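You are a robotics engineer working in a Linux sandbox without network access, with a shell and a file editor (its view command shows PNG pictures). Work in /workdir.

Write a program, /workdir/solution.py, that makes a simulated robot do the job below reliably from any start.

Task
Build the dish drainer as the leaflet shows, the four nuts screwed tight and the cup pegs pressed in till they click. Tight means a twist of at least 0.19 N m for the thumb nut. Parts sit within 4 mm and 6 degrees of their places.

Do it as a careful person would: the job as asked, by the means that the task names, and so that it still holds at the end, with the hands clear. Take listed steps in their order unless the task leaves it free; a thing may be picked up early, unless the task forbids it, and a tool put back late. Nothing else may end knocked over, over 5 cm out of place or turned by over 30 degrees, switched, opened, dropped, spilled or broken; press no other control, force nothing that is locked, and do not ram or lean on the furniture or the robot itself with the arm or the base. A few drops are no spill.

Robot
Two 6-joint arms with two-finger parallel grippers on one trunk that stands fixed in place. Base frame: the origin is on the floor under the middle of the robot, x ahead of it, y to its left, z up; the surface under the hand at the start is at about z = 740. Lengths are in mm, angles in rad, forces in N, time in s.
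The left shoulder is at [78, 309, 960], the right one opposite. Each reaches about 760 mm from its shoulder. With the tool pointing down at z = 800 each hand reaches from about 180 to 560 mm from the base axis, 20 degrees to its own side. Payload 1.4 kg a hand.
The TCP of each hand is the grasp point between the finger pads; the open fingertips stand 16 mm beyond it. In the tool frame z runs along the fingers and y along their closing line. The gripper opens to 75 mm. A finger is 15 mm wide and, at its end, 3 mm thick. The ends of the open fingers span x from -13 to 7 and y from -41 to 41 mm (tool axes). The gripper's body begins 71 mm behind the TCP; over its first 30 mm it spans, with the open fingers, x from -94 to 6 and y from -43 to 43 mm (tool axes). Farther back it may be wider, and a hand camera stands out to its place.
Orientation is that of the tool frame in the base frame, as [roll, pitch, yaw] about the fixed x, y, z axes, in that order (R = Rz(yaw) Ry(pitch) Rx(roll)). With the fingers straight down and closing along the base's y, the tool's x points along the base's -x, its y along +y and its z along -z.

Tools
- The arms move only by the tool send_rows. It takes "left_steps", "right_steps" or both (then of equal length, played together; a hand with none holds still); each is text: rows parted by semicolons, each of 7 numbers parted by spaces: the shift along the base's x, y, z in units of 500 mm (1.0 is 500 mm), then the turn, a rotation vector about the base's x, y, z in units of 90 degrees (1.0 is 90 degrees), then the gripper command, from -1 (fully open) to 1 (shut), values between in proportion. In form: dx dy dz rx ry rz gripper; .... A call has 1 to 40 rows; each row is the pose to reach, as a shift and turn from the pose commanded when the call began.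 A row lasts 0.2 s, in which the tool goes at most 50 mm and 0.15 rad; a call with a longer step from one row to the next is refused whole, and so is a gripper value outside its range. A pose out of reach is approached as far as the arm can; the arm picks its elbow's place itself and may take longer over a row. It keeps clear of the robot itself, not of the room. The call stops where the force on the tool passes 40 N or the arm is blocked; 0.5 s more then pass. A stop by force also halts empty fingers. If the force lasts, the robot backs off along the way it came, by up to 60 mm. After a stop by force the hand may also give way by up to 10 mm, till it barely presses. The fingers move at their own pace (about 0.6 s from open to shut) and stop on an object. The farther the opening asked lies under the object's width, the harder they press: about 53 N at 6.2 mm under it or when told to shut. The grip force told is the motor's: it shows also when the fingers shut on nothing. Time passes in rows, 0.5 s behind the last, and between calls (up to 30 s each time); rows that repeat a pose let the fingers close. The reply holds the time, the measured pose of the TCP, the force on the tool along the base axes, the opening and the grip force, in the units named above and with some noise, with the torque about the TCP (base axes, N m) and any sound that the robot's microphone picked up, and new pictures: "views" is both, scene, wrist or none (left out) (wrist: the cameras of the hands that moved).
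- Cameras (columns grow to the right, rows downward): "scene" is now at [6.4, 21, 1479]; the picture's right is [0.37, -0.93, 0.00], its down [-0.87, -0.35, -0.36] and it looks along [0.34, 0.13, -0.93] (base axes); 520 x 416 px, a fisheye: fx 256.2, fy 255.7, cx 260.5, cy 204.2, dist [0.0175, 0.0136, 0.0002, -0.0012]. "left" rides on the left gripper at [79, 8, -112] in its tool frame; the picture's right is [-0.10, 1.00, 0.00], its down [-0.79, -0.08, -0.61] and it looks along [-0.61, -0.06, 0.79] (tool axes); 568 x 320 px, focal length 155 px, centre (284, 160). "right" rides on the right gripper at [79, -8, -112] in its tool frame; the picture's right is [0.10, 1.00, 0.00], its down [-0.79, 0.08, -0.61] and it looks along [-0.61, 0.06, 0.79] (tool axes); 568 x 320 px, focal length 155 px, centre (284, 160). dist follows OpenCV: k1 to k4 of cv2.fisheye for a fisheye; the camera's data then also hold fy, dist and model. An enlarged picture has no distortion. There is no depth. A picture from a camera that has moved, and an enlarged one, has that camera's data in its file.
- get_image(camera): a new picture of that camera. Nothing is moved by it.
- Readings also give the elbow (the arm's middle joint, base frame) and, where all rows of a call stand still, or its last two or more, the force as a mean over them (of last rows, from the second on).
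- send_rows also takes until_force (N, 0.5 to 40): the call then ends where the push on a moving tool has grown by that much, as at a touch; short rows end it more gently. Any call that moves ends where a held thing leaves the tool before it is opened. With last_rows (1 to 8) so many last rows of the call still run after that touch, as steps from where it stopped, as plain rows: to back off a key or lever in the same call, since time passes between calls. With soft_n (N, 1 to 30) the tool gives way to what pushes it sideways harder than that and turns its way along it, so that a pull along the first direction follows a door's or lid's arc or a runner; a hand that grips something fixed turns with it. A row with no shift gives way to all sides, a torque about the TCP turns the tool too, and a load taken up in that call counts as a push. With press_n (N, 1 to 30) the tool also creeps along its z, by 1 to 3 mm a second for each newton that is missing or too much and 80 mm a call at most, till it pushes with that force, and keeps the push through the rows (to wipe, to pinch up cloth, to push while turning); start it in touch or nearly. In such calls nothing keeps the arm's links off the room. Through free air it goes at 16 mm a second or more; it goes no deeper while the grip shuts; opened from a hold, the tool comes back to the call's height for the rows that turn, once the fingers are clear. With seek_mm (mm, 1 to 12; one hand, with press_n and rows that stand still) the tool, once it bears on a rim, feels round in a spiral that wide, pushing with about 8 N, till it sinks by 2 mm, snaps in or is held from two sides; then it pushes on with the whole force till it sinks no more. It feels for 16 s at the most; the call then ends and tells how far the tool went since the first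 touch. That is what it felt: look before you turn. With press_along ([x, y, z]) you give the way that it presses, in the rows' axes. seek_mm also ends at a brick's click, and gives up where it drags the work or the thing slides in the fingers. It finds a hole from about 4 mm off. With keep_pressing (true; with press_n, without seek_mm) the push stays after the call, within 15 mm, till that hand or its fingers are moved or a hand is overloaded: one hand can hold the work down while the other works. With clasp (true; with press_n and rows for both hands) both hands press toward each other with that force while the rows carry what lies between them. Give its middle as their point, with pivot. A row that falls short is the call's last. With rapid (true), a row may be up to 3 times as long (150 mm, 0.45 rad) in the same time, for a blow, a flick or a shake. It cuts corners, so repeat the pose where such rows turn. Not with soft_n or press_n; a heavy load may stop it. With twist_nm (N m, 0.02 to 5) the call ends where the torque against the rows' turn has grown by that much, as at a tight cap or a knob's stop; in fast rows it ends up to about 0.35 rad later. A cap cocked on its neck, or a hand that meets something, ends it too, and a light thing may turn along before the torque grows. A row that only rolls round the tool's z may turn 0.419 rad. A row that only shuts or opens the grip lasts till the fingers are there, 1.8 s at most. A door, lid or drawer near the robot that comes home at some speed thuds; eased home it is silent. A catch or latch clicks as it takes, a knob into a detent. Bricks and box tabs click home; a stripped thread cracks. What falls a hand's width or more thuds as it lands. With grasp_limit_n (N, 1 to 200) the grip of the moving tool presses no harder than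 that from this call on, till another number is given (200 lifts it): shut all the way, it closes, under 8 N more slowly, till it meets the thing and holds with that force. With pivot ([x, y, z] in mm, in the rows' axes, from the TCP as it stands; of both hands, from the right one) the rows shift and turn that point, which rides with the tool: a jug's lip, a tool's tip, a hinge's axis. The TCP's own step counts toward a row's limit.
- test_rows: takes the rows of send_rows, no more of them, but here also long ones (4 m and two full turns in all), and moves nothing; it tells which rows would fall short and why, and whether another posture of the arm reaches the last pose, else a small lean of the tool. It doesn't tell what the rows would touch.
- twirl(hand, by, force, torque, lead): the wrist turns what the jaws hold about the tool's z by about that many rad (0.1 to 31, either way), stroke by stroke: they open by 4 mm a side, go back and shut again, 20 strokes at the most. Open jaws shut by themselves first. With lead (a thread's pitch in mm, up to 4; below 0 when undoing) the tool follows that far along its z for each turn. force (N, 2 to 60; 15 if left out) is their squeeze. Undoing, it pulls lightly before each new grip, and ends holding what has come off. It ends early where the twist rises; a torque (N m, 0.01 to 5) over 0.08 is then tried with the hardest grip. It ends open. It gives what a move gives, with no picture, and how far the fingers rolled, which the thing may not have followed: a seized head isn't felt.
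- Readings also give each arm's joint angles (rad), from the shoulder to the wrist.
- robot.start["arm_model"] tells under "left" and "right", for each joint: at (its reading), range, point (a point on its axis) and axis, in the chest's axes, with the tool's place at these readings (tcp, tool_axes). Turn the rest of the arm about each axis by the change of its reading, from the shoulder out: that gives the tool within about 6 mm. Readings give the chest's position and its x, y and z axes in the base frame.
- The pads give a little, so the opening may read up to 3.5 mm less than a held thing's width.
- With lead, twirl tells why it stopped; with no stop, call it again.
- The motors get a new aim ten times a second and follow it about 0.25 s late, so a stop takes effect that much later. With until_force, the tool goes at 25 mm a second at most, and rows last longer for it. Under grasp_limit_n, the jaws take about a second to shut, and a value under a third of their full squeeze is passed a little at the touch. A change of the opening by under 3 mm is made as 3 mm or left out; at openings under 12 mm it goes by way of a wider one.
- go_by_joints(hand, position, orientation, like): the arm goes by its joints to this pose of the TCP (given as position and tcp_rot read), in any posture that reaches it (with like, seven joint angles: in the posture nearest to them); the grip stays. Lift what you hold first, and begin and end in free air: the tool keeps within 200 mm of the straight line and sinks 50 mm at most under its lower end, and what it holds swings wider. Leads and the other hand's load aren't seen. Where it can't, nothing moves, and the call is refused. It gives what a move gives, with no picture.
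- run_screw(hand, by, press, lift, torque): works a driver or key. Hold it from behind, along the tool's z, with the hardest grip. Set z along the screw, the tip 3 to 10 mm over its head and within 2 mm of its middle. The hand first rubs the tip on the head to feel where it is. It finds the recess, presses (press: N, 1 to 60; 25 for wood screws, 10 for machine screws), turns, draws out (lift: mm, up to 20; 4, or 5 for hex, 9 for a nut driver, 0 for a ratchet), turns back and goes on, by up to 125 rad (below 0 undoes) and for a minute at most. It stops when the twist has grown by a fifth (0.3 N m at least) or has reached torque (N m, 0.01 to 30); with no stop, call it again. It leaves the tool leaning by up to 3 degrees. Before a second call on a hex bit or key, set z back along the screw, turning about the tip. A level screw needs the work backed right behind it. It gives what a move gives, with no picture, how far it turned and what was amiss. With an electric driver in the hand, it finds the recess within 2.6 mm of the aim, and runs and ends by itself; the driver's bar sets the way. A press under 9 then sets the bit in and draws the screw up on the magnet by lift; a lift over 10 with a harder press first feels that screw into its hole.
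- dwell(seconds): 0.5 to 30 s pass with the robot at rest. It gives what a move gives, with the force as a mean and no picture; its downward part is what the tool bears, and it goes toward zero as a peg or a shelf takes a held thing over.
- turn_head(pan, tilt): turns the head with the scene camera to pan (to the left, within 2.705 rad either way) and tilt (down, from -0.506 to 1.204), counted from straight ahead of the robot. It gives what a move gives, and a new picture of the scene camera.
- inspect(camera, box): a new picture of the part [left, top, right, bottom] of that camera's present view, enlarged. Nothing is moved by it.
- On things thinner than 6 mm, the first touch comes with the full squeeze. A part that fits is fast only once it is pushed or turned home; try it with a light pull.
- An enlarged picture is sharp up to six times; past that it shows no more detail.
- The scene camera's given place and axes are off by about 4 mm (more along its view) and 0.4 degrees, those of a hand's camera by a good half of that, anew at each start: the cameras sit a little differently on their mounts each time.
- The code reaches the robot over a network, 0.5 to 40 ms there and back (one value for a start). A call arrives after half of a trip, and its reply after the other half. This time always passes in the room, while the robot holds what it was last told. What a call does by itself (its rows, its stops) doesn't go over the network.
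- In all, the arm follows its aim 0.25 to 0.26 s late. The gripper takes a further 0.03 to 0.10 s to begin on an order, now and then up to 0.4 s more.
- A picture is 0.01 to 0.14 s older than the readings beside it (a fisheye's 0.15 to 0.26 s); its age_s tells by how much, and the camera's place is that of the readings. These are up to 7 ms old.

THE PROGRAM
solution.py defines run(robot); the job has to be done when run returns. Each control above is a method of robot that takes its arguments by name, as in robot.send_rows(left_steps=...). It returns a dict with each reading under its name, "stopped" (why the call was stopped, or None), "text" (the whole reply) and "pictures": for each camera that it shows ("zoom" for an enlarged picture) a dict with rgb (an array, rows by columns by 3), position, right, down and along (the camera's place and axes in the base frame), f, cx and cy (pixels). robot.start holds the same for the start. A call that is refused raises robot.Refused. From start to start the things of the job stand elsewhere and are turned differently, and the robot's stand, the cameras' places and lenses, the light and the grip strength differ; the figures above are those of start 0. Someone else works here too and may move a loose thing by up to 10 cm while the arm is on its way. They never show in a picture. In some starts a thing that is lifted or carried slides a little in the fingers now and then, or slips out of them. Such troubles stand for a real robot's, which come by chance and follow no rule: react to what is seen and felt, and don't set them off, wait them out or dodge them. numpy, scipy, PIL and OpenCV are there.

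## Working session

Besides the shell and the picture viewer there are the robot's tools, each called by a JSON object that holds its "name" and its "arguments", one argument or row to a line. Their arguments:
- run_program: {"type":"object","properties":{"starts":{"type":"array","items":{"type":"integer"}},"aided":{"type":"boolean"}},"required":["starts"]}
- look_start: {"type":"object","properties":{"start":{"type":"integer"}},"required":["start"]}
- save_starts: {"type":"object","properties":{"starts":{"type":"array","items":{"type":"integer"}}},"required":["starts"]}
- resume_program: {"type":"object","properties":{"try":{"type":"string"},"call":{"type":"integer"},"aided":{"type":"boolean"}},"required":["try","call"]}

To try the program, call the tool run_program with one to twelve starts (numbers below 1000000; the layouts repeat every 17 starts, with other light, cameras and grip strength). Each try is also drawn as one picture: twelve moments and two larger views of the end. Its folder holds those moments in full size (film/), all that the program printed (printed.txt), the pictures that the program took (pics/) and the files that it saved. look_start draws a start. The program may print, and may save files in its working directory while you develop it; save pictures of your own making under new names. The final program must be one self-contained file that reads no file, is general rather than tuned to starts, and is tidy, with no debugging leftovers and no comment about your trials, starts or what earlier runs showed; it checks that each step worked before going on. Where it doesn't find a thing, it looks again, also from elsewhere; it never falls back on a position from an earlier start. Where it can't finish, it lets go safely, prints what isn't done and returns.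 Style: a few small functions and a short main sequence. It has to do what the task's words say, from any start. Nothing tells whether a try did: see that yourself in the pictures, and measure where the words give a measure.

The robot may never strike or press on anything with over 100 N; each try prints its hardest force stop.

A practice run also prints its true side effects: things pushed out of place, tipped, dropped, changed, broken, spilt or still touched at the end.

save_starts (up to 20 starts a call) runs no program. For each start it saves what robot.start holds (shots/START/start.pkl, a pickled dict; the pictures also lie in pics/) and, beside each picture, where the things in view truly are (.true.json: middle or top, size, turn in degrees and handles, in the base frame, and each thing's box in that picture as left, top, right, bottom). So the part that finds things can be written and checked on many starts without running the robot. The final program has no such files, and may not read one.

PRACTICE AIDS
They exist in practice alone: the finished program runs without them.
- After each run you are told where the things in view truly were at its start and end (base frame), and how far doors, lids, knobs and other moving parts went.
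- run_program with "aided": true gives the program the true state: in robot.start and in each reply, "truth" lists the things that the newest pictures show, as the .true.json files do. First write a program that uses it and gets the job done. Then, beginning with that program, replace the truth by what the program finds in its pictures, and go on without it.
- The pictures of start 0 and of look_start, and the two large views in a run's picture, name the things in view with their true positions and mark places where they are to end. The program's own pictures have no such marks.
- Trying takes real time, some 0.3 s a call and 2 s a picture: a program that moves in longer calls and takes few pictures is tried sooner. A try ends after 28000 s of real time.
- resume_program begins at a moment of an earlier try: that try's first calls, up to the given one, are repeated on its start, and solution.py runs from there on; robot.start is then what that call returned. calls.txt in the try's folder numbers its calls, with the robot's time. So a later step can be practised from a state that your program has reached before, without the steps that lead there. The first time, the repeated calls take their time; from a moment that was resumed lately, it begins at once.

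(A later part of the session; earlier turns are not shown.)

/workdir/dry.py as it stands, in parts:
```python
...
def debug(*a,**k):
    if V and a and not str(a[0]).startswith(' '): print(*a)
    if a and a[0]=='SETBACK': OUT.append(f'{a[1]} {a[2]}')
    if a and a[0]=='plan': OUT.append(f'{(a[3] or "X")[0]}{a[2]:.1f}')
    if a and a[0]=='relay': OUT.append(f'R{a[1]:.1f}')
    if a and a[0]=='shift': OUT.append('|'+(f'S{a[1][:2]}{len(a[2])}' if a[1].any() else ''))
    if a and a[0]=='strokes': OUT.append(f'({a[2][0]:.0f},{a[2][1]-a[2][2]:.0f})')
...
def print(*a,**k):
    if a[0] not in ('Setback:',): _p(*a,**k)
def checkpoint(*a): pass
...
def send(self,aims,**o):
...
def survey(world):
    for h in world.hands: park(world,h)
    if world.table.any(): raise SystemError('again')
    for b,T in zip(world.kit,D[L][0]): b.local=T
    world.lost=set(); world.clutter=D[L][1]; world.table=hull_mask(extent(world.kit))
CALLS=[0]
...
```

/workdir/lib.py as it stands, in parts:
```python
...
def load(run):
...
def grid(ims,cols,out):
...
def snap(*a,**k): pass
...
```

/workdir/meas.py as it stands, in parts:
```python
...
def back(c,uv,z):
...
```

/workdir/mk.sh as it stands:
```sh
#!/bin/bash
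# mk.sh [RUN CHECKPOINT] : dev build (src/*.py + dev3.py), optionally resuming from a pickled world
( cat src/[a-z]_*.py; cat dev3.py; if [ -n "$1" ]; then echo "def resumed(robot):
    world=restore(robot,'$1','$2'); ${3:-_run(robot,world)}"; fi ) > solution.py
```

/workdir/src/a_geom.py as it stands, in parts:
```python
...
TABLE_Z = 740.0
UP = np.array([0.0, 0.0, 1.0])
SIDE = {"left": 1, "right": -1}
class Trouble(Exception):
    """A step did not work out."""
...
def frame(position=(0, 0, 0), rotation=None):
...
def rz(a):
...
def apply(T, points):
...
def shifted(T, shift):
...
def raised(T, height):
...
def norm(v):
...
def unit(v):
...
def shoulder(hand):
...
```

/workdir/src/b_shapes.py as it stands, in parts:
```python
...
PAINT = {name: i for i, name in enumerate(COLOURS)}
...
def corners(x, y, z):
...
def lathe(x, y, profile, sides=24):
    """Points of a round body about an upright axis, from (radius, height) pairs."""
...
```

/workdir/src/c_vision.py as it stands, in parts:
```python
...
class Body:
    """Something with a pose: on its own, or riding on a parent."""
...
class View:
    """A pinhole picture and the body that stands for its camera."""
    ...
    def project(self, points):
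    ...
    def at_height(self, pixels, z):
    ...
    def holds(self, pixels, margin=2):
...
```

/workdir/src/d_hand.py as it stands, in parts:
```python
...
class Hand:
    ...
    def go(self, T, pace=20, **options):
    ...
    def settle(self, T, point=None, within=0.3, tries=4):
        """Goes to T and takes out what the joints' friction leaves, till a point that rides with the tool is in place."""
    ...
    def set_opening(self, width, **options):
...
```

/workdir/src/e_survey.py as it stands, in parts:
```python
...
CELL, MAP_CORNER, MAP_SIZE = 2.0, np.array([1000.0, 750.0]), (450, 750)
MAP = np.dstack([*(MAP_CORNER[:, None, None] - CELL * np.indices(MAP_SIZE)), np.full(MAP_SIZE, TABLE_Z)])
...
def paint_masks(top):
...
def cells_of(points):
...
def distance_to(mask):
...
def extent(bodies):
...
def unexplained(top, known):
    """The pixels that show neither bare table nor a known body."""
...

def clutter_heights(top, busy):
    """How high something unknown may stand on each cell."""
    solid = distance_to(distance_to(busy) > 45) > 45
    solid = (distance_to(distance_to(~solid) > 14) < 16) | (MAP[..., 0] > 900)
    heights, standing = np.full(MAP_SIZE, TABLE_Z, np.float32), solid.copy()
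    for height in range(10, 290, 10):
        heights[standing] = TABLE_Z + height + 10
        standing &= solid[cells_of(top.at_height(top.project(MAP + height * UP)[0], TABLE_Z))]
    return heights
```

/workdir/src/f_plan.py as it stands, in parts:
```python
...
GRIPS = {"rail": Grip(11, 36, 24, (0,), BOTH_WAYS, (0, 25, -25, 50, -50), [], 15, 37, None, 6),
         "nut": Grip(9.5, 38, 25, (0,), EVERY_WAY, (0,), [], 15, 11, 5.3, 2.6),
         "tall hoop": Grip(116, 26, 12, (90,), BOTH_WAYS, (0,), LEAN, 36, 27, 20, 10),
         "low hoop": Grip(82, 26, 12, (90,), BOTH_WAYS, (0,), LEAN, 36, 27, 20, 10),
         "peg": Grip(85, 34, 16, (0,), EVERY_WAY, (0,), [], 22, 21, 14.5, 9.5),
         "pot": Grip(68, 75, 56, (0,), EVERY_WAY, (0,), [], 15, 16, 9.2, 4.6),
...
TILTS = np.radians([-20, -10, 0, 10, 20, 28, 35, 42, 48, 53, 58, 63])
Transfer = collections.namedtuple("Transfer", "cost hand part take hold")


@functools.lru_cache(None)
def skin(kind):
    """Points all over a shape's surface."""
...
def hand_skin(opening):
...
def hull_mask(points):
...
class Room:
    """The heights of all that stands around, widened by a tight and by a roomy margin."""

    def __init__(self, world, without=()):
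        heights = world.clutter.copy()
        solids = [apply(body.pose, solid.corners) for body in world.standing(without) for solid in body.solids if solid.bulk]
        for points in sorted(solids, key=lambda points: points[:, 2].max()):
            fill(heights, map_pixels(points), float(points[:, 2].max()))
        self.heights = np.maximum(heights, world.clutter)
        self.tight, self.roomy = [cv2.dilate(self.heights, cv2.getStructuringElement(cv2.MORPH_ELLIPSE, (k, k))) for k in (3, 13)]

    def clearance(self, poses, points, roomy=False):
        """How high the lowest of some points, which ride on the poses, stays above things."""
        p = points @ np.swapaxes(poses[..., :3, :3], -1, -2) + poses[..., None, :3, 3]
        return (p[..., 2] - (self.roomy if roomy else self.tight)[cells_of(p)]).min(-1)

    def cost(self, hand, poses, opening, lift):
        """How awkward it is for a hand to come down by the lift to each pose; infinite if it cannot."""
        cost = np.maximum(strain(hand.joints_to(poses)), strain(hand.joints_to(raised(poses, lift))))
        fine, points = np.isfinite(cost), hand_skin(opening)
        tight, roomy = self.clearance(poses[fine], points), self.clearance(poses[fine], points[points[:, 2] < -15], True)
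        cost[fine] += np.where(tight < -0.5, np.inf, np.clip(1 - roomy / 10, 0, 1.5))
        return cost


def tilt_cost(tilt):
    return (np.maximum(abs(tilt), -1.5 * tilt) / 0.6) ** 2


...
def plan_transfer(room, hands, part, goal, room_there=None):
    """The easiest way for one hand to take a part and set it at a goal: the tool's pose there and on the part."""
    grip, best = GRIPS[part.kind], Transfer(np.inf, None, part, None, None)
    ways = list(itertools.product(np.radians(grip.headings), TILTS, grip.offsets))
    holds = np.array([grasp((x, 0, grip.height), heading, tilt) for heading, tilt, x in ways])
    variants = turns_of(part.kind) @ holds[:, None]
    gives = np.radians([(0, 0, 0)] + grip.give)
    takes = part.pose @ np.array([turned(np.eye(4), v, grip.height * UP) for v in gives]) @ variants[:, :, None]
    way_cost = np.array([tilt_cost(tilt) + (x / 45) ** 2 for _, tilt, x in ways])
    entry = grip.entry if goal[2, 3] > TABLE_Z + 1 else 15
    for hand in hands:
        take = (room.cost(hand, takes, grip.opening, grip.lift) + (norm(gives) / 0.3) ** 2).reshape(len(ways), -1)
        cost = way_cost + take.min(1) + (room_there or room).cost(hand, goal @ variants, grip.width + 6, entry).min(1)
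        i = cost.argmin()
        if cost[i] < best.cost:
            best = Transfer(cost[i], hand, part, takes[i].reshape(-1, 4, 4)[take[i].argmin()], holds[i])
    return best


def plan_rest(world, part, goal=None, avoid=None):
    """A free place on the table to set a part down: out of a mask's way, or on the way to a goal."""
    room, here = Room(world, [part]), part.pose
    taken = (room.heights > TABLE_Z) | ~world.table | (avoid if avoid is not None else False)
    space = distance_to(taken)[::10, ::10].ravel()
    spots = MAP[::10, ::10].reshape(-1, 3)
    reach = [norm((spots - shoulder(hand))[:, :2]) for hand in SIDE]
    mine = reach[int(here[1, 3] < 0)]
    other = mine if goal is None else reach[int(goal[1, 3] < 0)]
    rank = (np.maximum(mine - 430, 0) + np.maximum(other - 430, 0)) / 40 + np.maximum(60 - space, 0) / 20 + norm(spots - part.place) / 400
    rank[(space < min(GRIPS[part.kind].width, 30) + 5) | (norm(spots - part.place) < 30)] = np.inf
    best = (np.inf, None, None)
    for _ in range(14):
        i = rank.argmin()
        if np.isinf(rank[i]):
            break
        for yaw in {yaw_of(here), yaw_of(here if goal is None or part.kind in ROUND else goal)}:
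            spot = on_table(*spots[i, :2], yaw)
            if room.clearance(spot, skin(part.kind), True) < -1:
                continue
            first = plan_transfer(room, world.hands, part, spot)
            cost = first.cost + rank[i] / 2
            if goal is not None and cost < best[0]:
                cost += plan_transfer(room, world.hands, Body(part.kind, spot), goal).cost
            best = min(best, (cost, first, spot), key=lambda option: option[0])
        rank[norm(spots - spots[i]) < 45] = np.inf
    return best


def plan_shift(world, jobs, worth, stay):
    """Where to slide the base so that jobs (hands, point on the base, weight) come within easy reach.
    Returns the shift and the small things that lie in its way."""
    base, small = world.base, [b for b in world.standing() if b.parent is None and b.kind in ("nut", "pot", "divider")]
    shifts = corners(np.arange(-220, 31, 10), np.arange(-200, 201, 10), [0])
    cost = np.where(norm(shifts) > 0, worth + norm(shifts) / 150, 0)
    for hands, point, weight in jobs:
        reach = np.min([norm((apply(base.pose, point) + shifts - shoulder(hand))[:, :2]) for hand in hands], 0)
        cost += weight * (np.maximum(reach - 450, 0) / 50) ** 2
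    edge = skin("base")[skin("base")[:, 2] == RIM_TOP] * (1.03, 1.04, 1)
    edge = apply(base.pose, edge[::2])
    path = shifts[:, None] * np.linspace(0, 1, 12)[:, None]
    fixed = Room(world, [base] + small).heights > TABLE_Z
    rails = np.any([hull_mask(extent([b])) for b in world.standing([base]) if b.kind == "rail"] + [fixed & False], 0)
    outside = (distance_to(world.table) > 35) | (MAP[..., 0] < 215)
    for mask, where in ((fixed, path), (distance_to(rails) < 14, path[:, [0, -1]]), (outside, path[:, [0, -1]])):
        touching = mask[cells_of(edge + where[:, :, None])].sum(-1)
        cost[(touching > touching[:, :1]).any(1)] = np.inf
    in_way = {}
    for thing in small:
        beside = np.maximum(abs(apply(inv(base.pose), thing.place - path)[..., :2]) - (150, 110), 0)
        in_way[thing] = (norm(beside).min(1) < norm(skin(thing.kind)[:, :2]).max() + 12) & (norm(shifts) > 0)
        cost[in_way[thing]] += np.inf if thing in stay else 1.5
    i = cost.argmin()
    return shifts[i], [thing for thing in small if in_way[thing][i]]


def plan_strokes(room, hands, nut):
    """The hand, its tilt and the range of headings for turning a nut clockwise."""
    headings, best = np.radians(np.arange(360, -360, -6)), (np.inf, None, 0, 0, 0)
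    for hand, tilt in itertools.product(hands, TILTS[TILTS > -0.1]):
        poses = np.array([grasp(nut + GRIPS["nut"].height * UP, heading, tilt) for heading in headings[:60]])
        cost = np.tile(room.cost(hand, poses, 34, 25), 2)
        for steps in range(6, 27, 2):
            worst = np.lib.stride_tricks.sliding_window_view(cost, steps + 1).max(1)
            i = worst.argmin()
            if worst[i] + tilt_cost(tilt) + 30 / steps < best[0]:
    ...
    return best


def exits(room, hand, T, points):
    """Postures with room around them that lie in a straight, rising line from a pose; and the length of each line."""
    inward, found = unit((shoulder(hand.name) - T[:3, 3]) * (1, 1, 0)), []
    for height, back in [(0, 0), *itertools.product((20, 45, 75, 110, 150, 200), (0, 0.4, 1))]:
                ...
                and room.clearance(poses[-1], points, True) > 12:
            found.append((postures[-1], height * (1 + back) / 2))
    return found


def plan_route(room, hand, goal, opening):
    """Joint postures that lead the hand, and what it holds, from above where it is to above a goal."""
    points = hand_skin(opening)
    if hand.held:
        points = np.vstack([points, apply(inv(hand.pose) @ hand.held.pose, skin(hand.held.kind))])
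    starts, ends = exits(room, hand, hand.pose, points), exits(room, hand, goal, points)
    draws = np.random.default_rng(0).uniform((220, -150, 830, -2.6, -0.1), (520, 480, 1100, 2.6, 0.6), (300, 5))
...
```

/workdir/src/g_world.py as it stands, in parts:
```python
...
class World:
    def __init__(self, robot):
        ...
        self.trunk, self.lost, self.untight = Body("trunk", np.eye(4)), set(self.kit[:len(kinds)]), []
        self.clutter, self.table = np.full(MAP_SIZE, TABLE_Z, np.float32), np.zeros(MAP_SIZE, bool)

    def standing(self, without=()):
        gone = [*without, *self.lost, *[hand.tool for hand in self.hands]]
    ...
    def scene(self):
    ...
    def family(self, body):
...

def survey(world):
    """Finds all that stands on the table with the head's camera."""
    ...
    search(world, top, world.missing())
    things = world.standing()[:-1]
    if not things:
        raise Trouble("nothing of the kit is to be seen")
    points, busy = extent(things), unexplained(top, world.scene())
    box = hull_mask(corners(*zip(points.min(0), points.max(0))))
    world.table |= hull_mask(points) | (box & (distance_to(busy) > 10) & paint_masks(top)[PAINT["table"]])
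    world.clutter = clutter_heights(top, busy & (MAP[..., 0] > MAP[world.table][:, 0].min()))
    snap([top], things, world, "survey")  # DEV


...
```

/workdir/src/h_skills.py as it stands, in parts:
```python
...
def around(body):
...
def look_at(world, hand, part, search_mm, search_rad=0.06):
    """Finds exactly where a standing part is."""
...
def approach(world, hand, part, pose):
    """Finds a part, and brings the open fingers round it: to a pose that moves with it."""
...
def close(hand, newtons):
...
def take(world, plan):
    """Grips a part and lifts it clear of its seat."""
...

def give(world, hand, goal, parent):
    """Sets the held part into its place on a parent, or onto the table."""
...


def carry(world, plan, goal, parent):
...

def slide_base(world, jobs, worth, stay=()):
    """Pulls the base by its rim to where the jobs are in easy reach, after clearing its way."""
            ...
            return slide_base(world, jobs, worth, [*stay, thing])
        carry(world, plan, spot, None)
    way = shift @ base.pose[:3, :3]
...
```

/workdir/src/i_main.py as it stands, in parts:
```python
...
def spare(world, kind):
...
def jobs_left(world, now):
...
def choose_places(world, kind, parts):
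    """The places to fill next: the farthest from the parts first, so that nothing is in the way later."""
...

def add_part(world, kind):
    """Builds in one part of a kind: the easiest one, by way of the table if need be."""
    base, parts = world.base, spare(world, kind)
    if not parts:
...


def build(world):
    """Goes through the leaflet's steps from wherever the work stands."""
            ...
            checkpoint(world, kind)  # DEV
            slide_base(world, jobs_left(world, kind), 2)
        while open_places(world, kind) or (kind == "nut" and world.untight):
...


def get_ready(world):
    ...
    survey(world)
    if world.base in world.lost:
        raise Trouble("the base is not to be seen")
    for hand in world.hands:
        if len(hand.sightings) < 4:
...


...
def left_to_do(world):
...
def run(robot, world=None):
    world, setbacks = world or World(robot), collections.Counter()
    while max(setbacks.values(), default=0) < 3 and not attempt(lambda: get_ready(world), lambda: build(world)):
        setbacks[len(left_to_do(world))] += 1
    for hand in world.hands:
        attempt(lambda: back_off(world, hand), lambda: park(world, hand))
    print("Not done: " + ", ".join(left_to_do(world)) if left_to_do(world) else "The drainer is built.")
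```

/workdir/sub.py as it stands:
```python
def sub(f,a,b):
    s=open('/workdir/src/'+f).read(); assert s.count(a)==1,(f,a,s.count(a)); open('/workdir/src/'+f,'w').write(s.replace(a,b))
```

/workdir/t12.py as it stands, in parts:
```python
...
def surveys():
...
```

{"name": "look_start", "arguments": {
  "start": 16
}}

```text
t: 0.0
left_position: [299.9, 393.1, 974.5]
left_tcp_rot: [3.135, -0.003, -3.139]
left_contact_force: [0.6, 0.0, 0.5]
left_torque: [0.04, -0.01, 0.0]
left_opening: 75.1
left_finger_force: 0.0
left_joint angles: [-0.312, 0.101, 0.0, 1.74, 1.3, 1.578, -0.309]
left_elbow: [103.9, 314.1, 1222.8]
right_position: [302.9, -254.4, 977.8]
right_tcp_rot: [3.136, 0.007, -3.138]
right_contact_force: [0.1, -0.1, -0.1]
right_torque: [0.0, -0.04, -0.01]
right_opening: 75.1
right_finger_force: 0.0
right_joint angles: [0.155, 0.063, 0.0, 1.768, 1.304, 1.567, 0.152]
right_elbow: [96.1, -294.2, 1223.0]
chest position: [-0.0, 0.1, 960.0]
chest axes: [[1.0, 0.0004, 0.0], [-0.0004, 1.0, 0.0], [0.0, 0.0, 1.0]]
head pan, tilt: [-0.227, 1.201]
pictures: runs/042_start16/pics/000_scene.png, runs/042_start16/pics/000_right.png, runs/042_start16/pics/000_left.png
```

View /workdir/runs/042_start16/pics/000_scene.png

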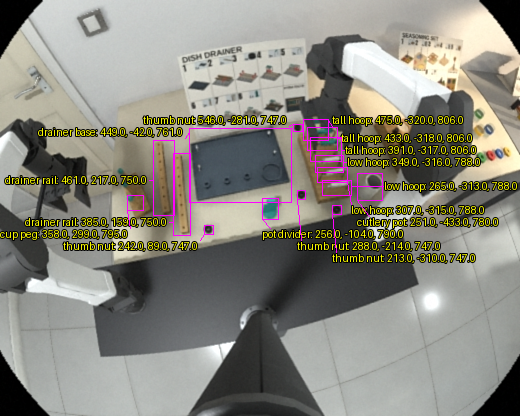

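```bash
cd /workdir && python - <<'E'
import cv2,numpy as np
a=[cv2.imread(f'v/s{i}.png') for i in (16,14)]; print(a[0].shape)
cv2.imwrite('v/a.png',np.vstack([cv2.resize(x,(900,900*x.shape[0]//x.shape[1])) for x in a]))
E
```

```text
(416, 520, 3)
```

View /workdir/v/a.png

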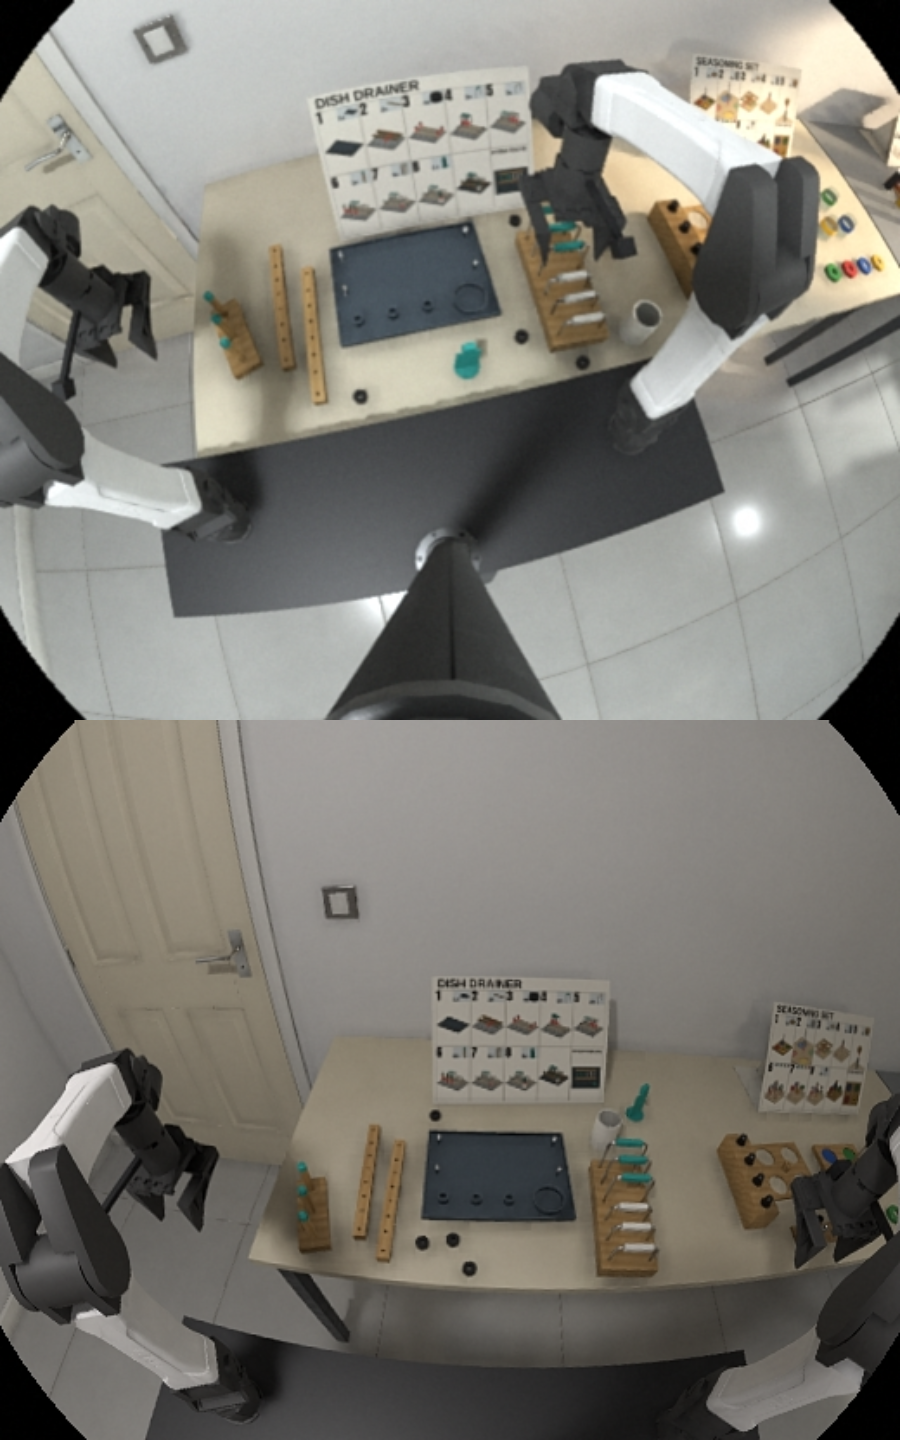

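```bash
cd /workdir && grep -l "surveys.pkl" *.py | tr '\n' ' '; cat $(grep -l "dump.*surveys.pkl" *.py | tail -1) | head -50
```

```text
dry.py t15.py t16.py t17.py t25.py from t13 import *
D=pickle.load(open('v/surveys.pkl','rb')); ims=[]
for l in sorted(D):
    P,H,rgb,C,f,c=D[l]
    top=View(dict(rgb=rgb,f=f,cx=c[0]+.5,cy=c[1]+.5),Body('camera',C)); B=new_kit()
    for b,T in zip(B,P): b.local=T
    H=clutter_heights(top,B+[Body('trunk',np.eye(4))],extent(B)[:,0].min()); D[l]=(P,H,rgb,C,f,c)
    im=rgb.copy(); m=H>740; im[m]=im[m]*.5+np.c_[(H[m]-740)/290*127,0*H[m],127-(H[m]-740)/290*127]; ims.append(im[::2,::2])
grid(ims,4,'v/a.png'); pickle.dump(D,open('v/surveys.pkl','wb'))
```

```bash
cd /workdir && python - <<'E'
exec(open('sub.py').read())
s=open('src/e_survey.py').read(); a=s.index('def clutter_heights'); 
s=s[:a]+'''def clutter_heights(top, busy):
    """How high something unknown may stand on each cell. The largest such thing ahead is the leaflet, which leans back."""
    solid = distance_to(distance_to(busy) > 45) > 45
    solid, wall = distance_to(distance_to(~solid) > 14) < 16, MAP[..., 0] > 900
    blobs = ndimage.label(solid & ~wall)[0]
    leaflet = blobs == 1 + np.bincount(blobs[abs(MAP[..., 1]) < 300], minlength=2)[1:].argmax()
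    heights, standing = np.full(MAP_SIZE, TABLE_Z, np.float32), solid | wall
    for height in range(10, 290, 10):
        heights[standing] = TABLE_Z + height + 10
        standing &= (solid | wall)[cells_of(top.at_height(top.project(MAP + height * UP)[0], TABLE_Z))]
        standing &= ~leaflet | (CELL * np.cumsum(leaflet[::-1], 0)[::-1] > 0.42 * height)
    return heights


'''
open('src/e_survey.py','w').write(s)
sub('g_world.py','''    things = world.standing()[:-1]
    if not things:
        raise Trouble("nothing of the kit is to be seen")
    points, busy = extent(things), unexplained(top, world.scene())
    box = hull_mask(corners(*zip(points.min(0), points.max(0))))
    world.table |= hull_mask(points) | (box & (distance_to(busy) > 10) & paint_masks(top)[PAINT["table"]])
    world.clutter = clutter_heights(top, busy & (MAP[..., 0] > MAP[world.table][:, 0].min()))
    snap([top], things, world, "survey")  # DEV
''','''    snap([top], world.standing()[:-1], world, "survey")  # DEV
    if world.base in world.lost:
        raise Trouble("the base is not to be seen")
    map_table(world, top)
''')
sub('g_world.py','''def survey(world):''','''def map_table(world, top):
    """Notes where the table is sure to be, and what else stands around."""
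    points, busy = extent(world.standing()[:-1]), unexplained(top, world.scene())
    box = hull_mask(corners(*zip(points.min(0), points.max(0))))
    world.table |= hull_mask(points) | (box & (distance_to(busy) > 10) & paint_masks(top)[PAINT["table"]])
    world.clutter = clutter_heights(top, busy & (MAP[..., 0] > MAP[world.table][:, 0].min()))


def survey(world):''')
sub('i_main.py','''    if world.base in world.lost:
        raise Trouble("the base is not to be seen")
''','')
s=open('dry.py').read()
s=s.replace("world.clutter=D[L][1]; world.table=hull_mask(extent(world.kit))","P,H,rgb,C,f,c=D[L]; map_table(world,View(dict(rgb=rgb,f=f,cx=c[0]+.5,cy=c[1]+.5),Body('camera',C)))")
s=s.replace("if a[0] not in ('Setback:',)","if a[0] not in ('Setback:','The drainer is built.')")
open('dry.py','w').write(s)
E
cat > t25.py <<'E'
exec(open('lib.py').read())
D=pickle.load(open('v/surveys.pkl','rb')); ims=[]
class F: start=load('021')[0][2]
for L in range(17):
    w=World(F()); P,H,rgb,C,f,c=D[L]
    for b,T in zip(w.kit,P): b.local=T
    w.lost=set(); map_table(w,View(dict(rgb=rgb,f=f,cx=c[0]+.5,cy=c[1]+.5),Body('camera',C)))
    H=w.clutter; im=rgb.copy(); m=H>740; im[m]=im[m]*.5+np.c_[(H[m]-740)/290*127,0*H[m],127-(H[m]-740)/290*127]; im[w.table]=im[w.table]*(.8,1,.8); ims.append(im[::2,::2])
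grid(ims,4,'v/a.png')
E
python t25.py;  bash dryall.sh 2>&1 | cut -c1-250
```

```text
0 11s 904s |S[-140.  -30.]2 l0.3 l0.1 | l0.0 (0,156) r0.0 (0,156) r0.5 (0,120) r1.5 (0,96) | r0.1 r0.0 r0.0 | r1.5 r0.0 r0.0 | l0.0 l0.0 l0.0 | r0.0 | r0.9
1 11s 886s |S[-160.    0.]2 l0.4 l0.1 | r0.0 (0,156) r0.0 (0,132) r0.0 (10,156) r1.5 (0,156) | r0.1 r0.0 r0.3 | r1.5 r0.0 r0.0 | l0.0 l0.0 l0.0 | r0.7 | r0.0
2 11s 868s |S[-160.  -50.]2 l0.4 l0.0 | r0.0 (0,96) l0.0 (10,156) l0.0 (0,156) r0.2 (0,120) | r1.1 r1.0 r1.5 | r1.6 r0.1 r0.0 | l0.0 l0.2 l0.7 | r0.0 | r0.0
3 10s 801s |S[-110.   20.]1 l0.5 l1.6 | r0.0 (0,156) r0.0 (0,156) r0.4 (20,96) r0.8 (35,96) | r1.5 r1.9 r3.2 | r1.5 r0.0 r0.1 | l0.7 l0.3 l0.0 | r0.0 | r0.3
4 12s 920s |S[-180.  -10.]3 l0.0 l0.0 | l0.0 (0,156) l0.0 (0,156) l0.0 (0,144) l0.7 (0,156) | r1.1 r0.7 r0.7 | r1.6 r0.1 r0.0 | l0.0 l0.0 l0.0 | r0.0 | r0.0
5 10s 814s |S[-140.  -40.]1 l0.1 l1.0 | l0.0 (0,156) l0.0 (0,156) l0.3 (0,120) r0.9 (0,72) | r1.1 r1.0 r1.0 | r1.6 r0.1 r0.0 | l0.0 l0.0 l0.1 | r0.0 | r0.0
6 12s 887s |S[-150.  -10.]3 l0.0 l0.0 | l0.0 (0,156) l0.0 (0,156) l0.0 (0,156) l0.2 (0,156) | r0.0 r0.0 r0.0 | r0.1 r0.0 r1.5 | l0.7 l0.3 l0.0 | r1.1 | r1.0
7 11s 851s |S[-80. -10.]2 l0.5 l0.1 | l0.0 (10,156) l0.0 (0,156) r0.0 (0,96) r0.0 (0,120) | r0.3 r0.1 r0.1 | r1.5 r0.0 r0.0 | l0.0 l0.0 l0.0 | r0.0 | r0.0
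8 12s 937s |S[-140.  -20.]2 l0.0 l0.0 | r0.0 (0,120) l0.0 (0,156) l0.0 (0,156) l0.0 (0,144) | l2.4 r1.3 r1.2 | r1.7 r0.1 r0.0 | l0.0 l0.2 l0.7 | l0.0 | r0.0
9 10s 862s |S[-30. -20.]0 l0.0 l0.0 | r0.0 (0,96) l0.0 (0,156) r0.0 (0,132) l0.2 (0,156) | r0.9 r0.4 r0.2 | r1.5 r0.0 r0.0 | l0.0 l0.0 l0.0 | r0.0 | r0.0
10 11s 881s |S[-140.  -10.]2 l0.4 l0.1 | l0.0 (10,156) r0.0 (0,144) l0.0 (0,156) r1.1 (0,132) | r0.7 r0.4 r0.7 | r1.6 r0.1 r0.0 | l0.0 l0.0 l0.0 | r3.2 | r0.0
11 12s 867s |S[-120.   10.]2 l0.1 l0.0 | r0.0 (0,156) r0.0 (0,156) r0.0 (0,156) l0.0 (0,156) | r0.7 r1.2 r2.4 | r1.5 r0.0 r0.0 | l0.0 l0.0 l0.0 | r1.1 | r0.0
12 12s 881s |S[-140.   10.]3 l0.2 l0.0 | r0.0 (0,156) l0.0 (0,156) r0.1 (0,132) r0.2 (0,144) | r0.2 r0.1 r0.2 | r1.5 r0.0 r0.0 | l0.0 l0.0 l0.3 | r0.0 | r0.0
13 10s 844s |S[-110.   10.]0 l0.0 l0.0 | l0.0 (0,156) r0.0 (0,156) r0.0 (0,156) r1.1 (0,156) |S[  0. -30.]0 r1.2 r0.7 r0.7 | r1.6 r0.0 r0.0 | l0.0 l0.0 l0.0 | r0.4 | r0.0
14 8s 392s |S[-140.   20.]3 l1.1 l0.3 | l0.0 (0,156) l0.2 (10,156) r6.0 the right hand finds no free way to [ 639. -249.  783.] ['<lambda>', 'build', 'add_part', 'carry', 'take', 'approach', 'travel', 'move', 'plan_route'] FAIL again @attempt><lambda
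15 12s 840s |S[-110.   30.]2 l0.3 l0.0 | r0.0 (0,156) r0.0 (0,156) l0.7 (35,108) l1.1 (28,72) | r1.4 r1.1 r1.1 | r1.6 r0.0 r0.0 | l0.4 l0.0 l0.5 | r1.2 | r0.8
16 8s 509s |S[-110.   10.]2 l0.1 l0.0 | r0.0 (0,156) l0.0 (0,156) r0.9 (0,156) Xinf no hand can bring a nut to its place ['<lambda>', 'build', 'add_part'] FAIL again @attempt><lambda>>get_ready>survey
```

View /workdir/v/a.png

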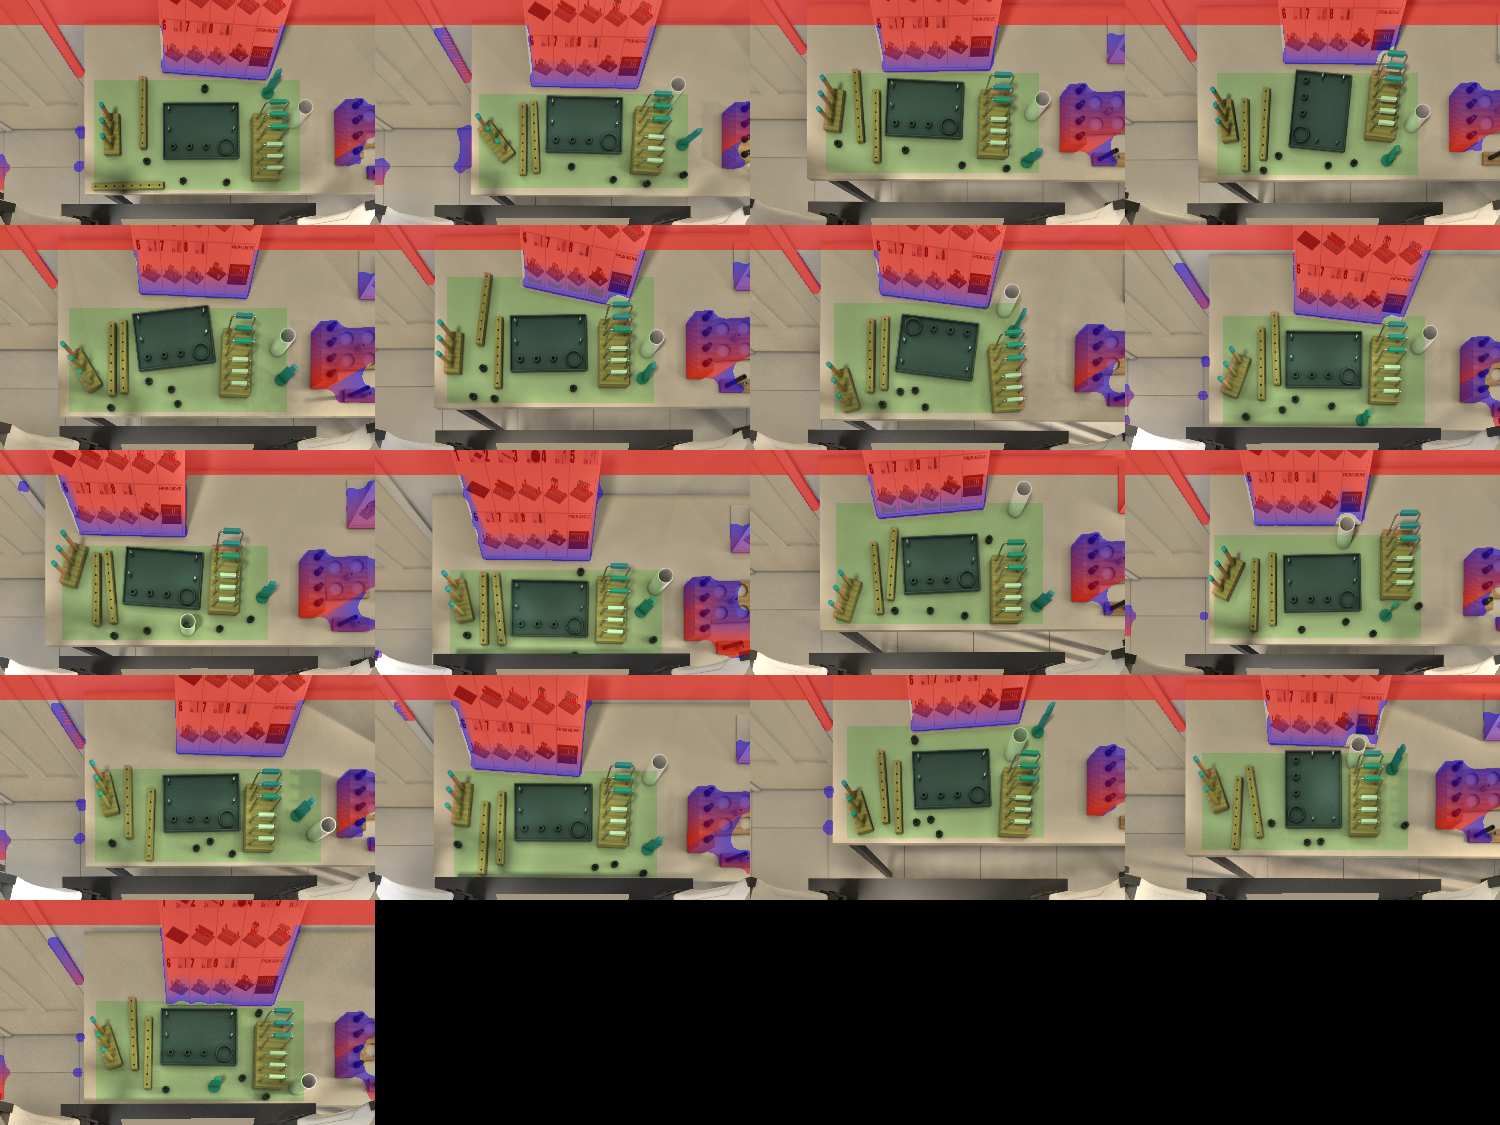

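```bash
cd /workdir && sed -i 's/^def give(world, hand, goal, parent):/&/' src/h_skills.py && sed -i 's/^        carry(world, plan, spot, None)/        debug("rest", thing.kind, thing.place, spot[:3, 3], cost, plan.hand.name)  # DEV\n&/' src/h_skills.py && python dry.py -v 14 16 | grep -v "^strokes\|^pull" | cut -c1-150
```

```text
shift [-140.   20.    0.] ['nut', 'nut', 'nut']
rest nut [362.62  -4.68 740.  ] [ 640. -250.  740.] 8.608331455767445 right
rest nut [408.96  85.92 740.  ] [540. 270. 740.] 2.177107217738502 left
rest nut [419.84  29.29 740.  ] [560. 310. 740.] 3.0509757042312837 left
plan rail 1.1367124478447765 left [505.15 158.23 740.  ] [ 0.  78.   8.8]
plan rail 0.29222279146337393 left [545.11 214.61 740.  ] [ 0.  -2.   8.8]
shift [0. 0. 0.] []
plan nut 0.0 left [540. 270. 740.] [-125.   -2.   35.]
plan nut 0.2253419702506353 left [560. 310. 740.] [-125.   78.   35.]
plan nut 5.980010046779255 right [ 640. -250.  740.] [125.  78.  35.]
SETBACK the right hand finds no free way to [ 639. -249.  783.] ['<lambda>', 'build', 'add_part', 'carry', 'take', 'approach', 'travel', 'move', 'plan
14 8s 392s |S[-140.   20.]3 l1.1 l0.3 | l0.0 (0,156) l0.2 (10,156) r6.0 the right hand finds no free way to [ 639. -249.  783.] ['<lambda>', 'build', 
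shift [-110.   10.    0.] ['divider', 'nut']
rest divider [ 255.23 -104.68  740.  ] [ 320. -410.  740.] 0.8901372225373814 right
rest nut [241.39  87.77 740.  ] [260. 230. 740.] 0.1899229348697335 left
plan rail 0.09657591132406912 left [458.5  215.52 740.  ] [ 0.  78.   8.8]
plan rail 0.0 left [382.89 156.73 740.  ] [ 0.  -2.   8.8]
shift [0. 0. 0.] []
plan nut 0.0 right [ 287.1  -214.93  740.  ] [-125.   -2.   35.]
plan nut 0.0 left [260. 230. 740.] [-125.   78.   35.]
plan nut 0.9436859401776183 right [ 544.97 -280.99  740.  ] [125.  78.  35.]
plan nut inf None [ 212.78 -309.79  740.  ] [125.  -2.  35.]
SETBACK no hand can bring a nut to its place ['<lambda>', 'build', 'add_part'] 0
16 7s 509s |S[-110.   10.]2 l0.1 l0.0 | r0.0 (0,156) l0.0 (0,156) r0.9 (0,156) Xinf no hand can bring a nut to its place ['<lambda>', 'build', 'add_pa
```

```bash
cd /workdir && python - <<'E'
exec(open('sub.py').read())
# rest spots: either hand
sub('f_plan.py','''    reach = [norm((spots - shoulder(hand))[:, :2]) for hand in SIDE]
    mine = reach[int(here[1, 3] < 0)]
    other = mine if goal is None else reach[int(goal[1, 3] < 0)]
    rank = (np.maximum(mine - 430, 0) + np.maximum(other - 430, 0)) / 40 + np.maximum(60 - space, 0) / 20 + norm(spots - part.place) / 400
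''','''    rank = stretch(spots, part.place) + stretch(spots, spots if goal is None else goal[:3, 3])
    rank += np.maximum(60 - space, 0) / 20 + norm(spots - part.place) / 400
''')
sub('f_plan.py','''def plan_rest(''','''def stretch(*places):
    """How far one arm has to stretch to get to all these places."""
    return np.min([sum(np.maximum(norm((p - shoulder(hand))[..., :2]) - 430, 0) for p in places) for hand in SIDE], 0) / 80


def plan_rest(''')
sub('f_plan.py','''        cost = way_cost + take.min(1) + (room_there or room).cost(hand, goal @ variants, grip.width + 6, entry).min(1)
        i = cost.argmin()
        if cost[i] < best.cost:
            best = Transfer(cost[i], hand, part, takes[i].reshape(-1, 4, 4)[take[i].argmin()], holds[i])
    return best
''','''        cost = way_cost + take.min(1) + (room_there or room).cost(hand, goal @ variants, grip.width + 6, entry).min(1)
        for i in cost.argsort()[:4]:
            pose = takes[i].reshape(-1, 4, 4)[take[i].argmin()]
            if cost[i] < best.cost and any(exits(room, hand, raised(pose, grip.lift), hand_skin(grip.opening))):
                best = Transfer(cost[i], hand, part, pose, holds[i])
    return best
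''')
s=open('src/f_plan.py').read(); a=s.index('def exits('); b=s.index('def plan_route(')
ex=s[a:b]; s=s[:a]+s[b:]
ex=ex.replace("inward, found = unit((shoulder(hand.name) - T[:3, 3]) * (1, 1, 0)), []","inward = unit((shoulder(hand.name) - T[:3, 3]) * (1, 1, 0))").replace("found.append((postures[-1], height * (1 + back) / 2))\n    return found\n","yield postures[-1], height * (1 + back) / 2\n")
s=s.replace('def tilt_cost(',ex+'def tilt_cost(').replace("starts, ends = exits(room, hand, hand.pose, points), exits(room, hand, goal, points)","starts, ends = [list(exits(room, hand, T, points)) for T in (hand.pose, goal)]")
open('src/f_plan.py','w').write(s)
sub('f_plan.py','''        self.heights = np.maximum(heights, world.clutter)
''','''        self.heights, self.whim = np.maximum(heights, world.clutter), world.whim
''')
sub('f_plan.py','''np.clip(1 - roomy / 10, 0, 1.5))
        return cost
''','''np.clip(1 - roomy / 10, 0, 1.5))
        return cost + min(self.whim, 1) * np.random.default_rng(self.whim).random(cost.shape)
''')
sub('f_plan.py','''    """The heights of all that stands around, widened by a tight and by a roomy margin."""''','''    """The heights of all that stands around, widened by a tight and by a roomy margin.
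    After a setback its costs are shuffled a little, so that the next try is not the same."""''')
sub('f_plan.py','''def plan_strokes(''','''def plan_drag(world, thing, shift):
    """The easiest way to slide a thing: the base by its rim, a holder by what it holds, a part by itself."""
    handles, lead = [body for body in world.family(thing) if body.kind in GRIPS], np.zeros(3)
    if thing is world.base:
        way = shift @ thing.pose[:3, :3]
        lead = way / (abs(way[:2]) / (148, 108)).max()
        handles = [Body("rim", frame((np.clip(lead[0], -125, 125), np.copysign(108, way[1]), 0)), thing),
                   Body("rim", frame((np.copysign(148, way[0]), np.clip(lead[1], -85, 85), 0), rz(np.pi / 2)), thing)]
    plans = [plan_transfer(Room(world, [h]), world.hands, h, shifted(h.pose, shift), Room(world, [thing])) for h in handles]
    return min(plans, default=NO_WAY, key=lambda plan: plan.cost + norm(plan.part.place - apply(thing.pose, lead)) / 40)


def plan_room(world, part, cost_then):
    """Which neighbour of a part to slide a little, and how, so that a cost falls most. Holders stay near their homes."""
    best = (np.inf, None, None, None)
    for thing in [b for b in world.standing()[:-1] if b.parent is None and b is not part]:
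        here, foot = thing.local, apply(thing.pose, skin(thing.kind))
        if norm(foot - part.place).min() > 150 and thing is not world.base:
            continue
        blocked = (Room(world, [thing]).heights > TABLE_Z) | (distance_to(world.table) > 10)
        for shift in lathe(0, 0, [(32, 0)], 8):
            touching = blocked[cells_of(foot + np.linspace(0, 1.15, 4)[:, None, None] * shift)].sum(1)
            if touching.max() == touching[0] and norm(thing.place + shift - world.homes.get(thing, thing.place + shift)) < 38:
                thing.local = shifted(here, shift)
                cost, thing.local = cost_then(), here
                plan = plan_drag(world, thing, shift) if cost < best[0] else NO_WAY
                best = min(best, (cost + plan.cost, plan, thing, shift), key=lambda option: option[0])
    return best


def plan_strokes(''')
sub('f_plan.py','''"cost hand part take hold")
''','''"cost hand part take hold")
NO_WAY = Transfer(np.inf, None, None, None, None)
''')
sub('f_plan.py',"Transfer(np.inf, None, part, None, None)","NO_WAY._replace(part=part)")
s=open('src/h_skills.py').read(); a=s.index('def slide_base(')
s=s[:a]+'''def drag(world, plan, thing, shift):
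    """Slides a thing over the table."""
    hand = plan.hand
    approach(world, hand, plan.part, plan.take)
    close(hand, 8)
    close(hand, 200)
    start = hand.pose
    hand.go(shifted(start, shift), 8)
    hand.settle(shifted(start, shift), within=3, tries=2)
    debug("  pulled", thing.kind, hand.force, hand.opening, hand.pose[:3, 3] - start[:3, 3])  # DEV
    thing.local = shifted(thing.local, (hand.pose - start)[:3, 3] * (1, 1, 0))
    hand.send([hand.read])
    hand.set_opening(hand.opening + 14)
    hand.go(raised(hand.pose, 25), 10)
    look_at(world, hand, thing, 16)


def slide_base(world, jobs, stay=()):
    """Pulls the base to where the jobs are in easy reach, after clearing its way."""
    base = world.base
    shift, in_way = plan_shift(world, jobs, stay)
    debug("shift", shift, [b.kind for b in in_way])  # DEV
    path = distance_to(hull_mask(np.vstack([extent([base]), extent([base]) + shift]))) < 10
    for thing in in_way:
        cost, plan, spot = plan_rest(world, thing, avoid=path)
        if cost > 7:
            return slide_base(world, jobs, [*stay, thing])
        debug("rest", thing.kind, thing.place, spot[:3, 3], cost, plan.hand.name)  # DEV
        carry(world, plan, spot, None)
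    plan = plan_drag(world, base, shift) if shift.any() else NO_WAY
    if plan.hand:
        drag(world, plan, base, shift)


'''
open('src/h_skills.py','w').write(s)
sub('f_plan.py',"def plan_shift(world, jobs, worth, stay):","def plan_shift(world, jobs, stay):")
sub('f_plan.py',"worth + norm(shifts) / 150","2 + norm(shifts) / 150")
sub('i_main.py',"jobs_left(world, kind), 2)","jobs_left(world, kind))")
s=open('src/i_main.py').read(); a=s.index('def add_part('); b=s.index('def build(')
s=s[:a]+'''def easiest(world, parts):
    """The easiest transfer of one of some like parts into the drainer, and its place there."""
    places = [frame(place) for place in choose_places(world, parts[0].kind, parts)]
    options = [(plan_transfer(room, world.hands, part, world.base.pose @ goal), goal)
               for part in parts for room in [Room(world, [part])] for goal in places]
    return min(options, key=lambda option: option[0].cost)


def add_part(world, kind):
    """Builds in the easiest part of a kind. If even that is awkward, hands it on by way of the table or makes room for it."""
    base, parts = world.base, spare(world, kind)
    if not parts:
        raise Trouble(f"no {kind} is to be found")
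    plan, goal = easiest(world, parts)
    debug("plan", kind, plan.cost, plan.hand and plan.hand.name, plan.part.place, goal[:3, 3])  # DEV
    if plan.cost > 3 and not plan.part.parent:
        cost, first, spot = plan_rest(world, plan.part, base.pose @ goal)
        if cost < plan.cost:
            debug("relay", cost, spot[:3, 3])  # DEV
            return carry(world, first, spot, None)
    if plan.cost > 3:
        cost, *how = plan_room(world, plan.part, lambda: easiest(world, [plan.part])[0].cost)
        if cost + 1.2 < plan.cost:
            debug("relay", cost, how[1].kind, how[2])  # DEV
            return drag(world, *how)
    if not plan.hand:
        raise Trouble(f"no hand can bring a {kind} to its place")
    carry(world, plan, goal, base)


'''+s[b:]
open('src/i_main.py','w').write(s)
sub('i_main.py','''        setbacks[len(left_to_do(world))] += 1
''','''        setbacks[len(left_to_do(world))] += 1
        world.whim = setbacks[len(left_to_do(world))] - 1
''')
sub('i_main.py',"default=0) < 3","default=0) < 5")
sub('i_main.py','''                add_part(world, kind)
''','''                add_part(world, kind)
            world.whim = 0
''')
sub('g_world.py','''np.zeros(MAP_SIZE, bool)
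''','''np.zeros(MAP_SIZE, bool)
        self.homes, self.whim = {}, 0
''')
sub('g_world.py','''    points, busy = extent(''','''    world.homes = {**{body: body.place for body in world.standing() if "holder" in body.kind}, **world.homes}
    points, busy = extent(''')
sub('g_world.py','''"""Notes where the table is sure to be, and what else stands around."""''','''"""Notes where the holders stood at first, where the table is sure to be, and what else stands around."""''')
E
sed -i "s/if a and a\[0\]=='relay': OUT.append(f'R{a\[1\]:.1f}')/if a and a[0]=='relay': OUT.append(f'R{a[1]:.1f}{a[2:]}')/" dry.py; bash dryall.sh 2>&1 | cut -c1-280
```

```text
0 11s 904s |S[-140.  -30.]2 l0.3 l0.1 | l0.0 (0,156) r0.0 (0,156) r0.5 (0,120) r1.5 (0,96) | r0.1 r0.0 r0.0 | r1.5 r0.0 r0.0 | l0.0 l0.0 l0.0 | r0.0 | r0.9
1 11s 873s |S[-160.    0.]2 l0.4 l0.1 | l0.0 (0,156) r0.0 (0,156) r0.0 (0,132) r1.5 (10,156) | r0.1 r0.0 r0.3 | r1.5 r0.0 r0.0 | l0.0 l0.0 l0.0 | r0.7 | r0.0
2 10s 868s |S[-160.  -50.]2 l0.4 l0.0 | r0.0 (0,96) l0.0 (10,156) l0.0 (0,156) r0.2 (0,120) | r1.1 r1.0 r1.5 | r1.6 r0.1 r0.0 | l0.0 l0.2 l0.7 | r0.0 | r0.0
3 10s 800s |S[-110.   20.]1 l0.5 l1.6 | r0.0 (0,156) r0.0 (0,156) r0.4 (20,96) r0.8 (35,96) | r1.5 r1.9 r3.2 | r1.5 r0.0 r0.1 | l0.7 l0.3 l0.0 | r0.0 | r0.3
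4 12s 902s |S[-180.  -10.]3 l0.0 l0.0 | r0.0 (0,156) l0.0 (0,156) l0.0 (0,156) l0.0 (0,144) | r1.1 r0.7 r0.7 | r1.6 r0.1 r0.0 | l0.0 l0.0 l0.0 | r0.0 | r0.0
5 10s 847s |S[-140.  -40.]1 l0.1 l1.0 | l0.0 (0,156) l0.0 (0,156) l0.3 (0,120) l1.0 (0,72) | r1.1 r1.0 r1.0 | r1.6 r0.1 r0.0 | l0.0 l0.0 l0.1 | r0.0 | r0.0
6 11s 887s |S[-150.  -10.]3 l0.0 l0.0 | l0.0 (0,156) l0.0 (0,156) l0.0 (0,156) l0.2 (0,156) | r0.0 r0.0 r0.0 | r0.1 r0.0 r1.5 | l0.7 l0.3 l0.0 | r1.1 | r1.0
7 11s 851s |S[-80. -10.]2 l0.5 l0.1 | l0.0 (10,156) l0.0 (0,156) r0.0 (0,96) r0.0 (0,120) | r0.3 r0.1 r0.1 | r1.5 r0.0 r0.0 | l0.0 l0.0 l0.0 | r0.0 | r0.0
8 12s 937s |S[-140.  -20.]2 l0.0 l0.0 | r0.0 (0,120) l0.0 (0,156) l0.0 (0,156) l0.0 (0,144) | l2.4 r1.3 r1.2 | r1.7 r0.1 r0.0 | l0.0 l0.2 l0.7 | l0.0 | r0.0
9 11s 862s |S[-30. -20.]0 l0.0 l0.0 | r0.0 (0,96) l0.0 (0,156) r0.0 (0,132) l0.2 (0,156) | r0.9 r0.4 r0.2 | r1.5 r0.0 r0.0 | l0.0 l0.0 l0.0 | r0.0 | r0.0
10 11s 881s |S[-140.  -10.]2 l0.4 l0.1 | l0.0 (10,156) r0.0 (0,144) l0.0 (0,156) r1.1 (0,132) | r0.7 r0.4 r0.7 | r1.6 r0.1 r0.0 | l0.0 l0.0 l0.0 | r3.2 | r0.0
11 11s 867s |S[-120.   10.]2 l0.1 l0.0 | r0.0 (0,156) r0.0 (0,156) r0.0 (0,156) l0.0 (0,156) | r0.7 r1.2 r2.4 | r1.5 r0.0 r0.0 | l0.0 l0.0 l0.0 | r1.1 | r0.0
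12 12s 923s |S[-140.   10.]3 l0.2 l0.0 | r0.0 (0,156) l0.0 (0,156) r0.2 (0,132) l0.5 (0,144) | r0.2 r0.1 r0.2 | r1.5 r0.0 r0.0 | l0.0 l0.0 l0.3 | r0.0 | r0.0
13 10s 844s |S[-110.   10.]0 l0.0 l0.0 | l0.0 (0,156) r0.0 (0,156) r0.0 (0,156) r1.1 (0,156) |S[  0. -30.]0 r1.2 r0.7 r0.7 | r1.6 r0.0 r0.0 | l0.0 l0.0 l0.0 | r0.4 | r0.0
14 8s 478s |S[-140.   20.]3 l1.1 l0.3 | l0.0 (0,156) l0.2 (10,156) l1.0 (0,156) Xinf no hand can bring a nut to its place ['<lambda>', 'build', 'add_part'] FAIL again @attempt><lambda>>get_ready>survey
15 11s 840s |S[-110.   30.]2 l0.3 l0.0 | r0.0 (0,156) r0.0 (0,156) l0.7 (35,108) l1.1 (28,72) | r1.4 r1.1 r1.1 | r1.6 r0.0 r0.0 | l0.4 l0.0 l0.5 | r1.2 | r0.8
16 11s 894s |S[-110.   10.]2 l0.1 l0.0 | r0.0 (0,156) l0.0 (0,156) r0.9 (0,156) Xinf R1.5('hoop holder', array([23.52, 23.52,  0.  ])) r1.5 (0,156) | r0.3 r0.1 r0.1 | r1.5 r0.0 r0.0 | l0.0 l0.0 l0.0 | r0.0 | l0.3
```

```bash
cd /workdir && ./mk.sh && python -c "exec(open('solution.py').read())"
```

```text
(no output)
```

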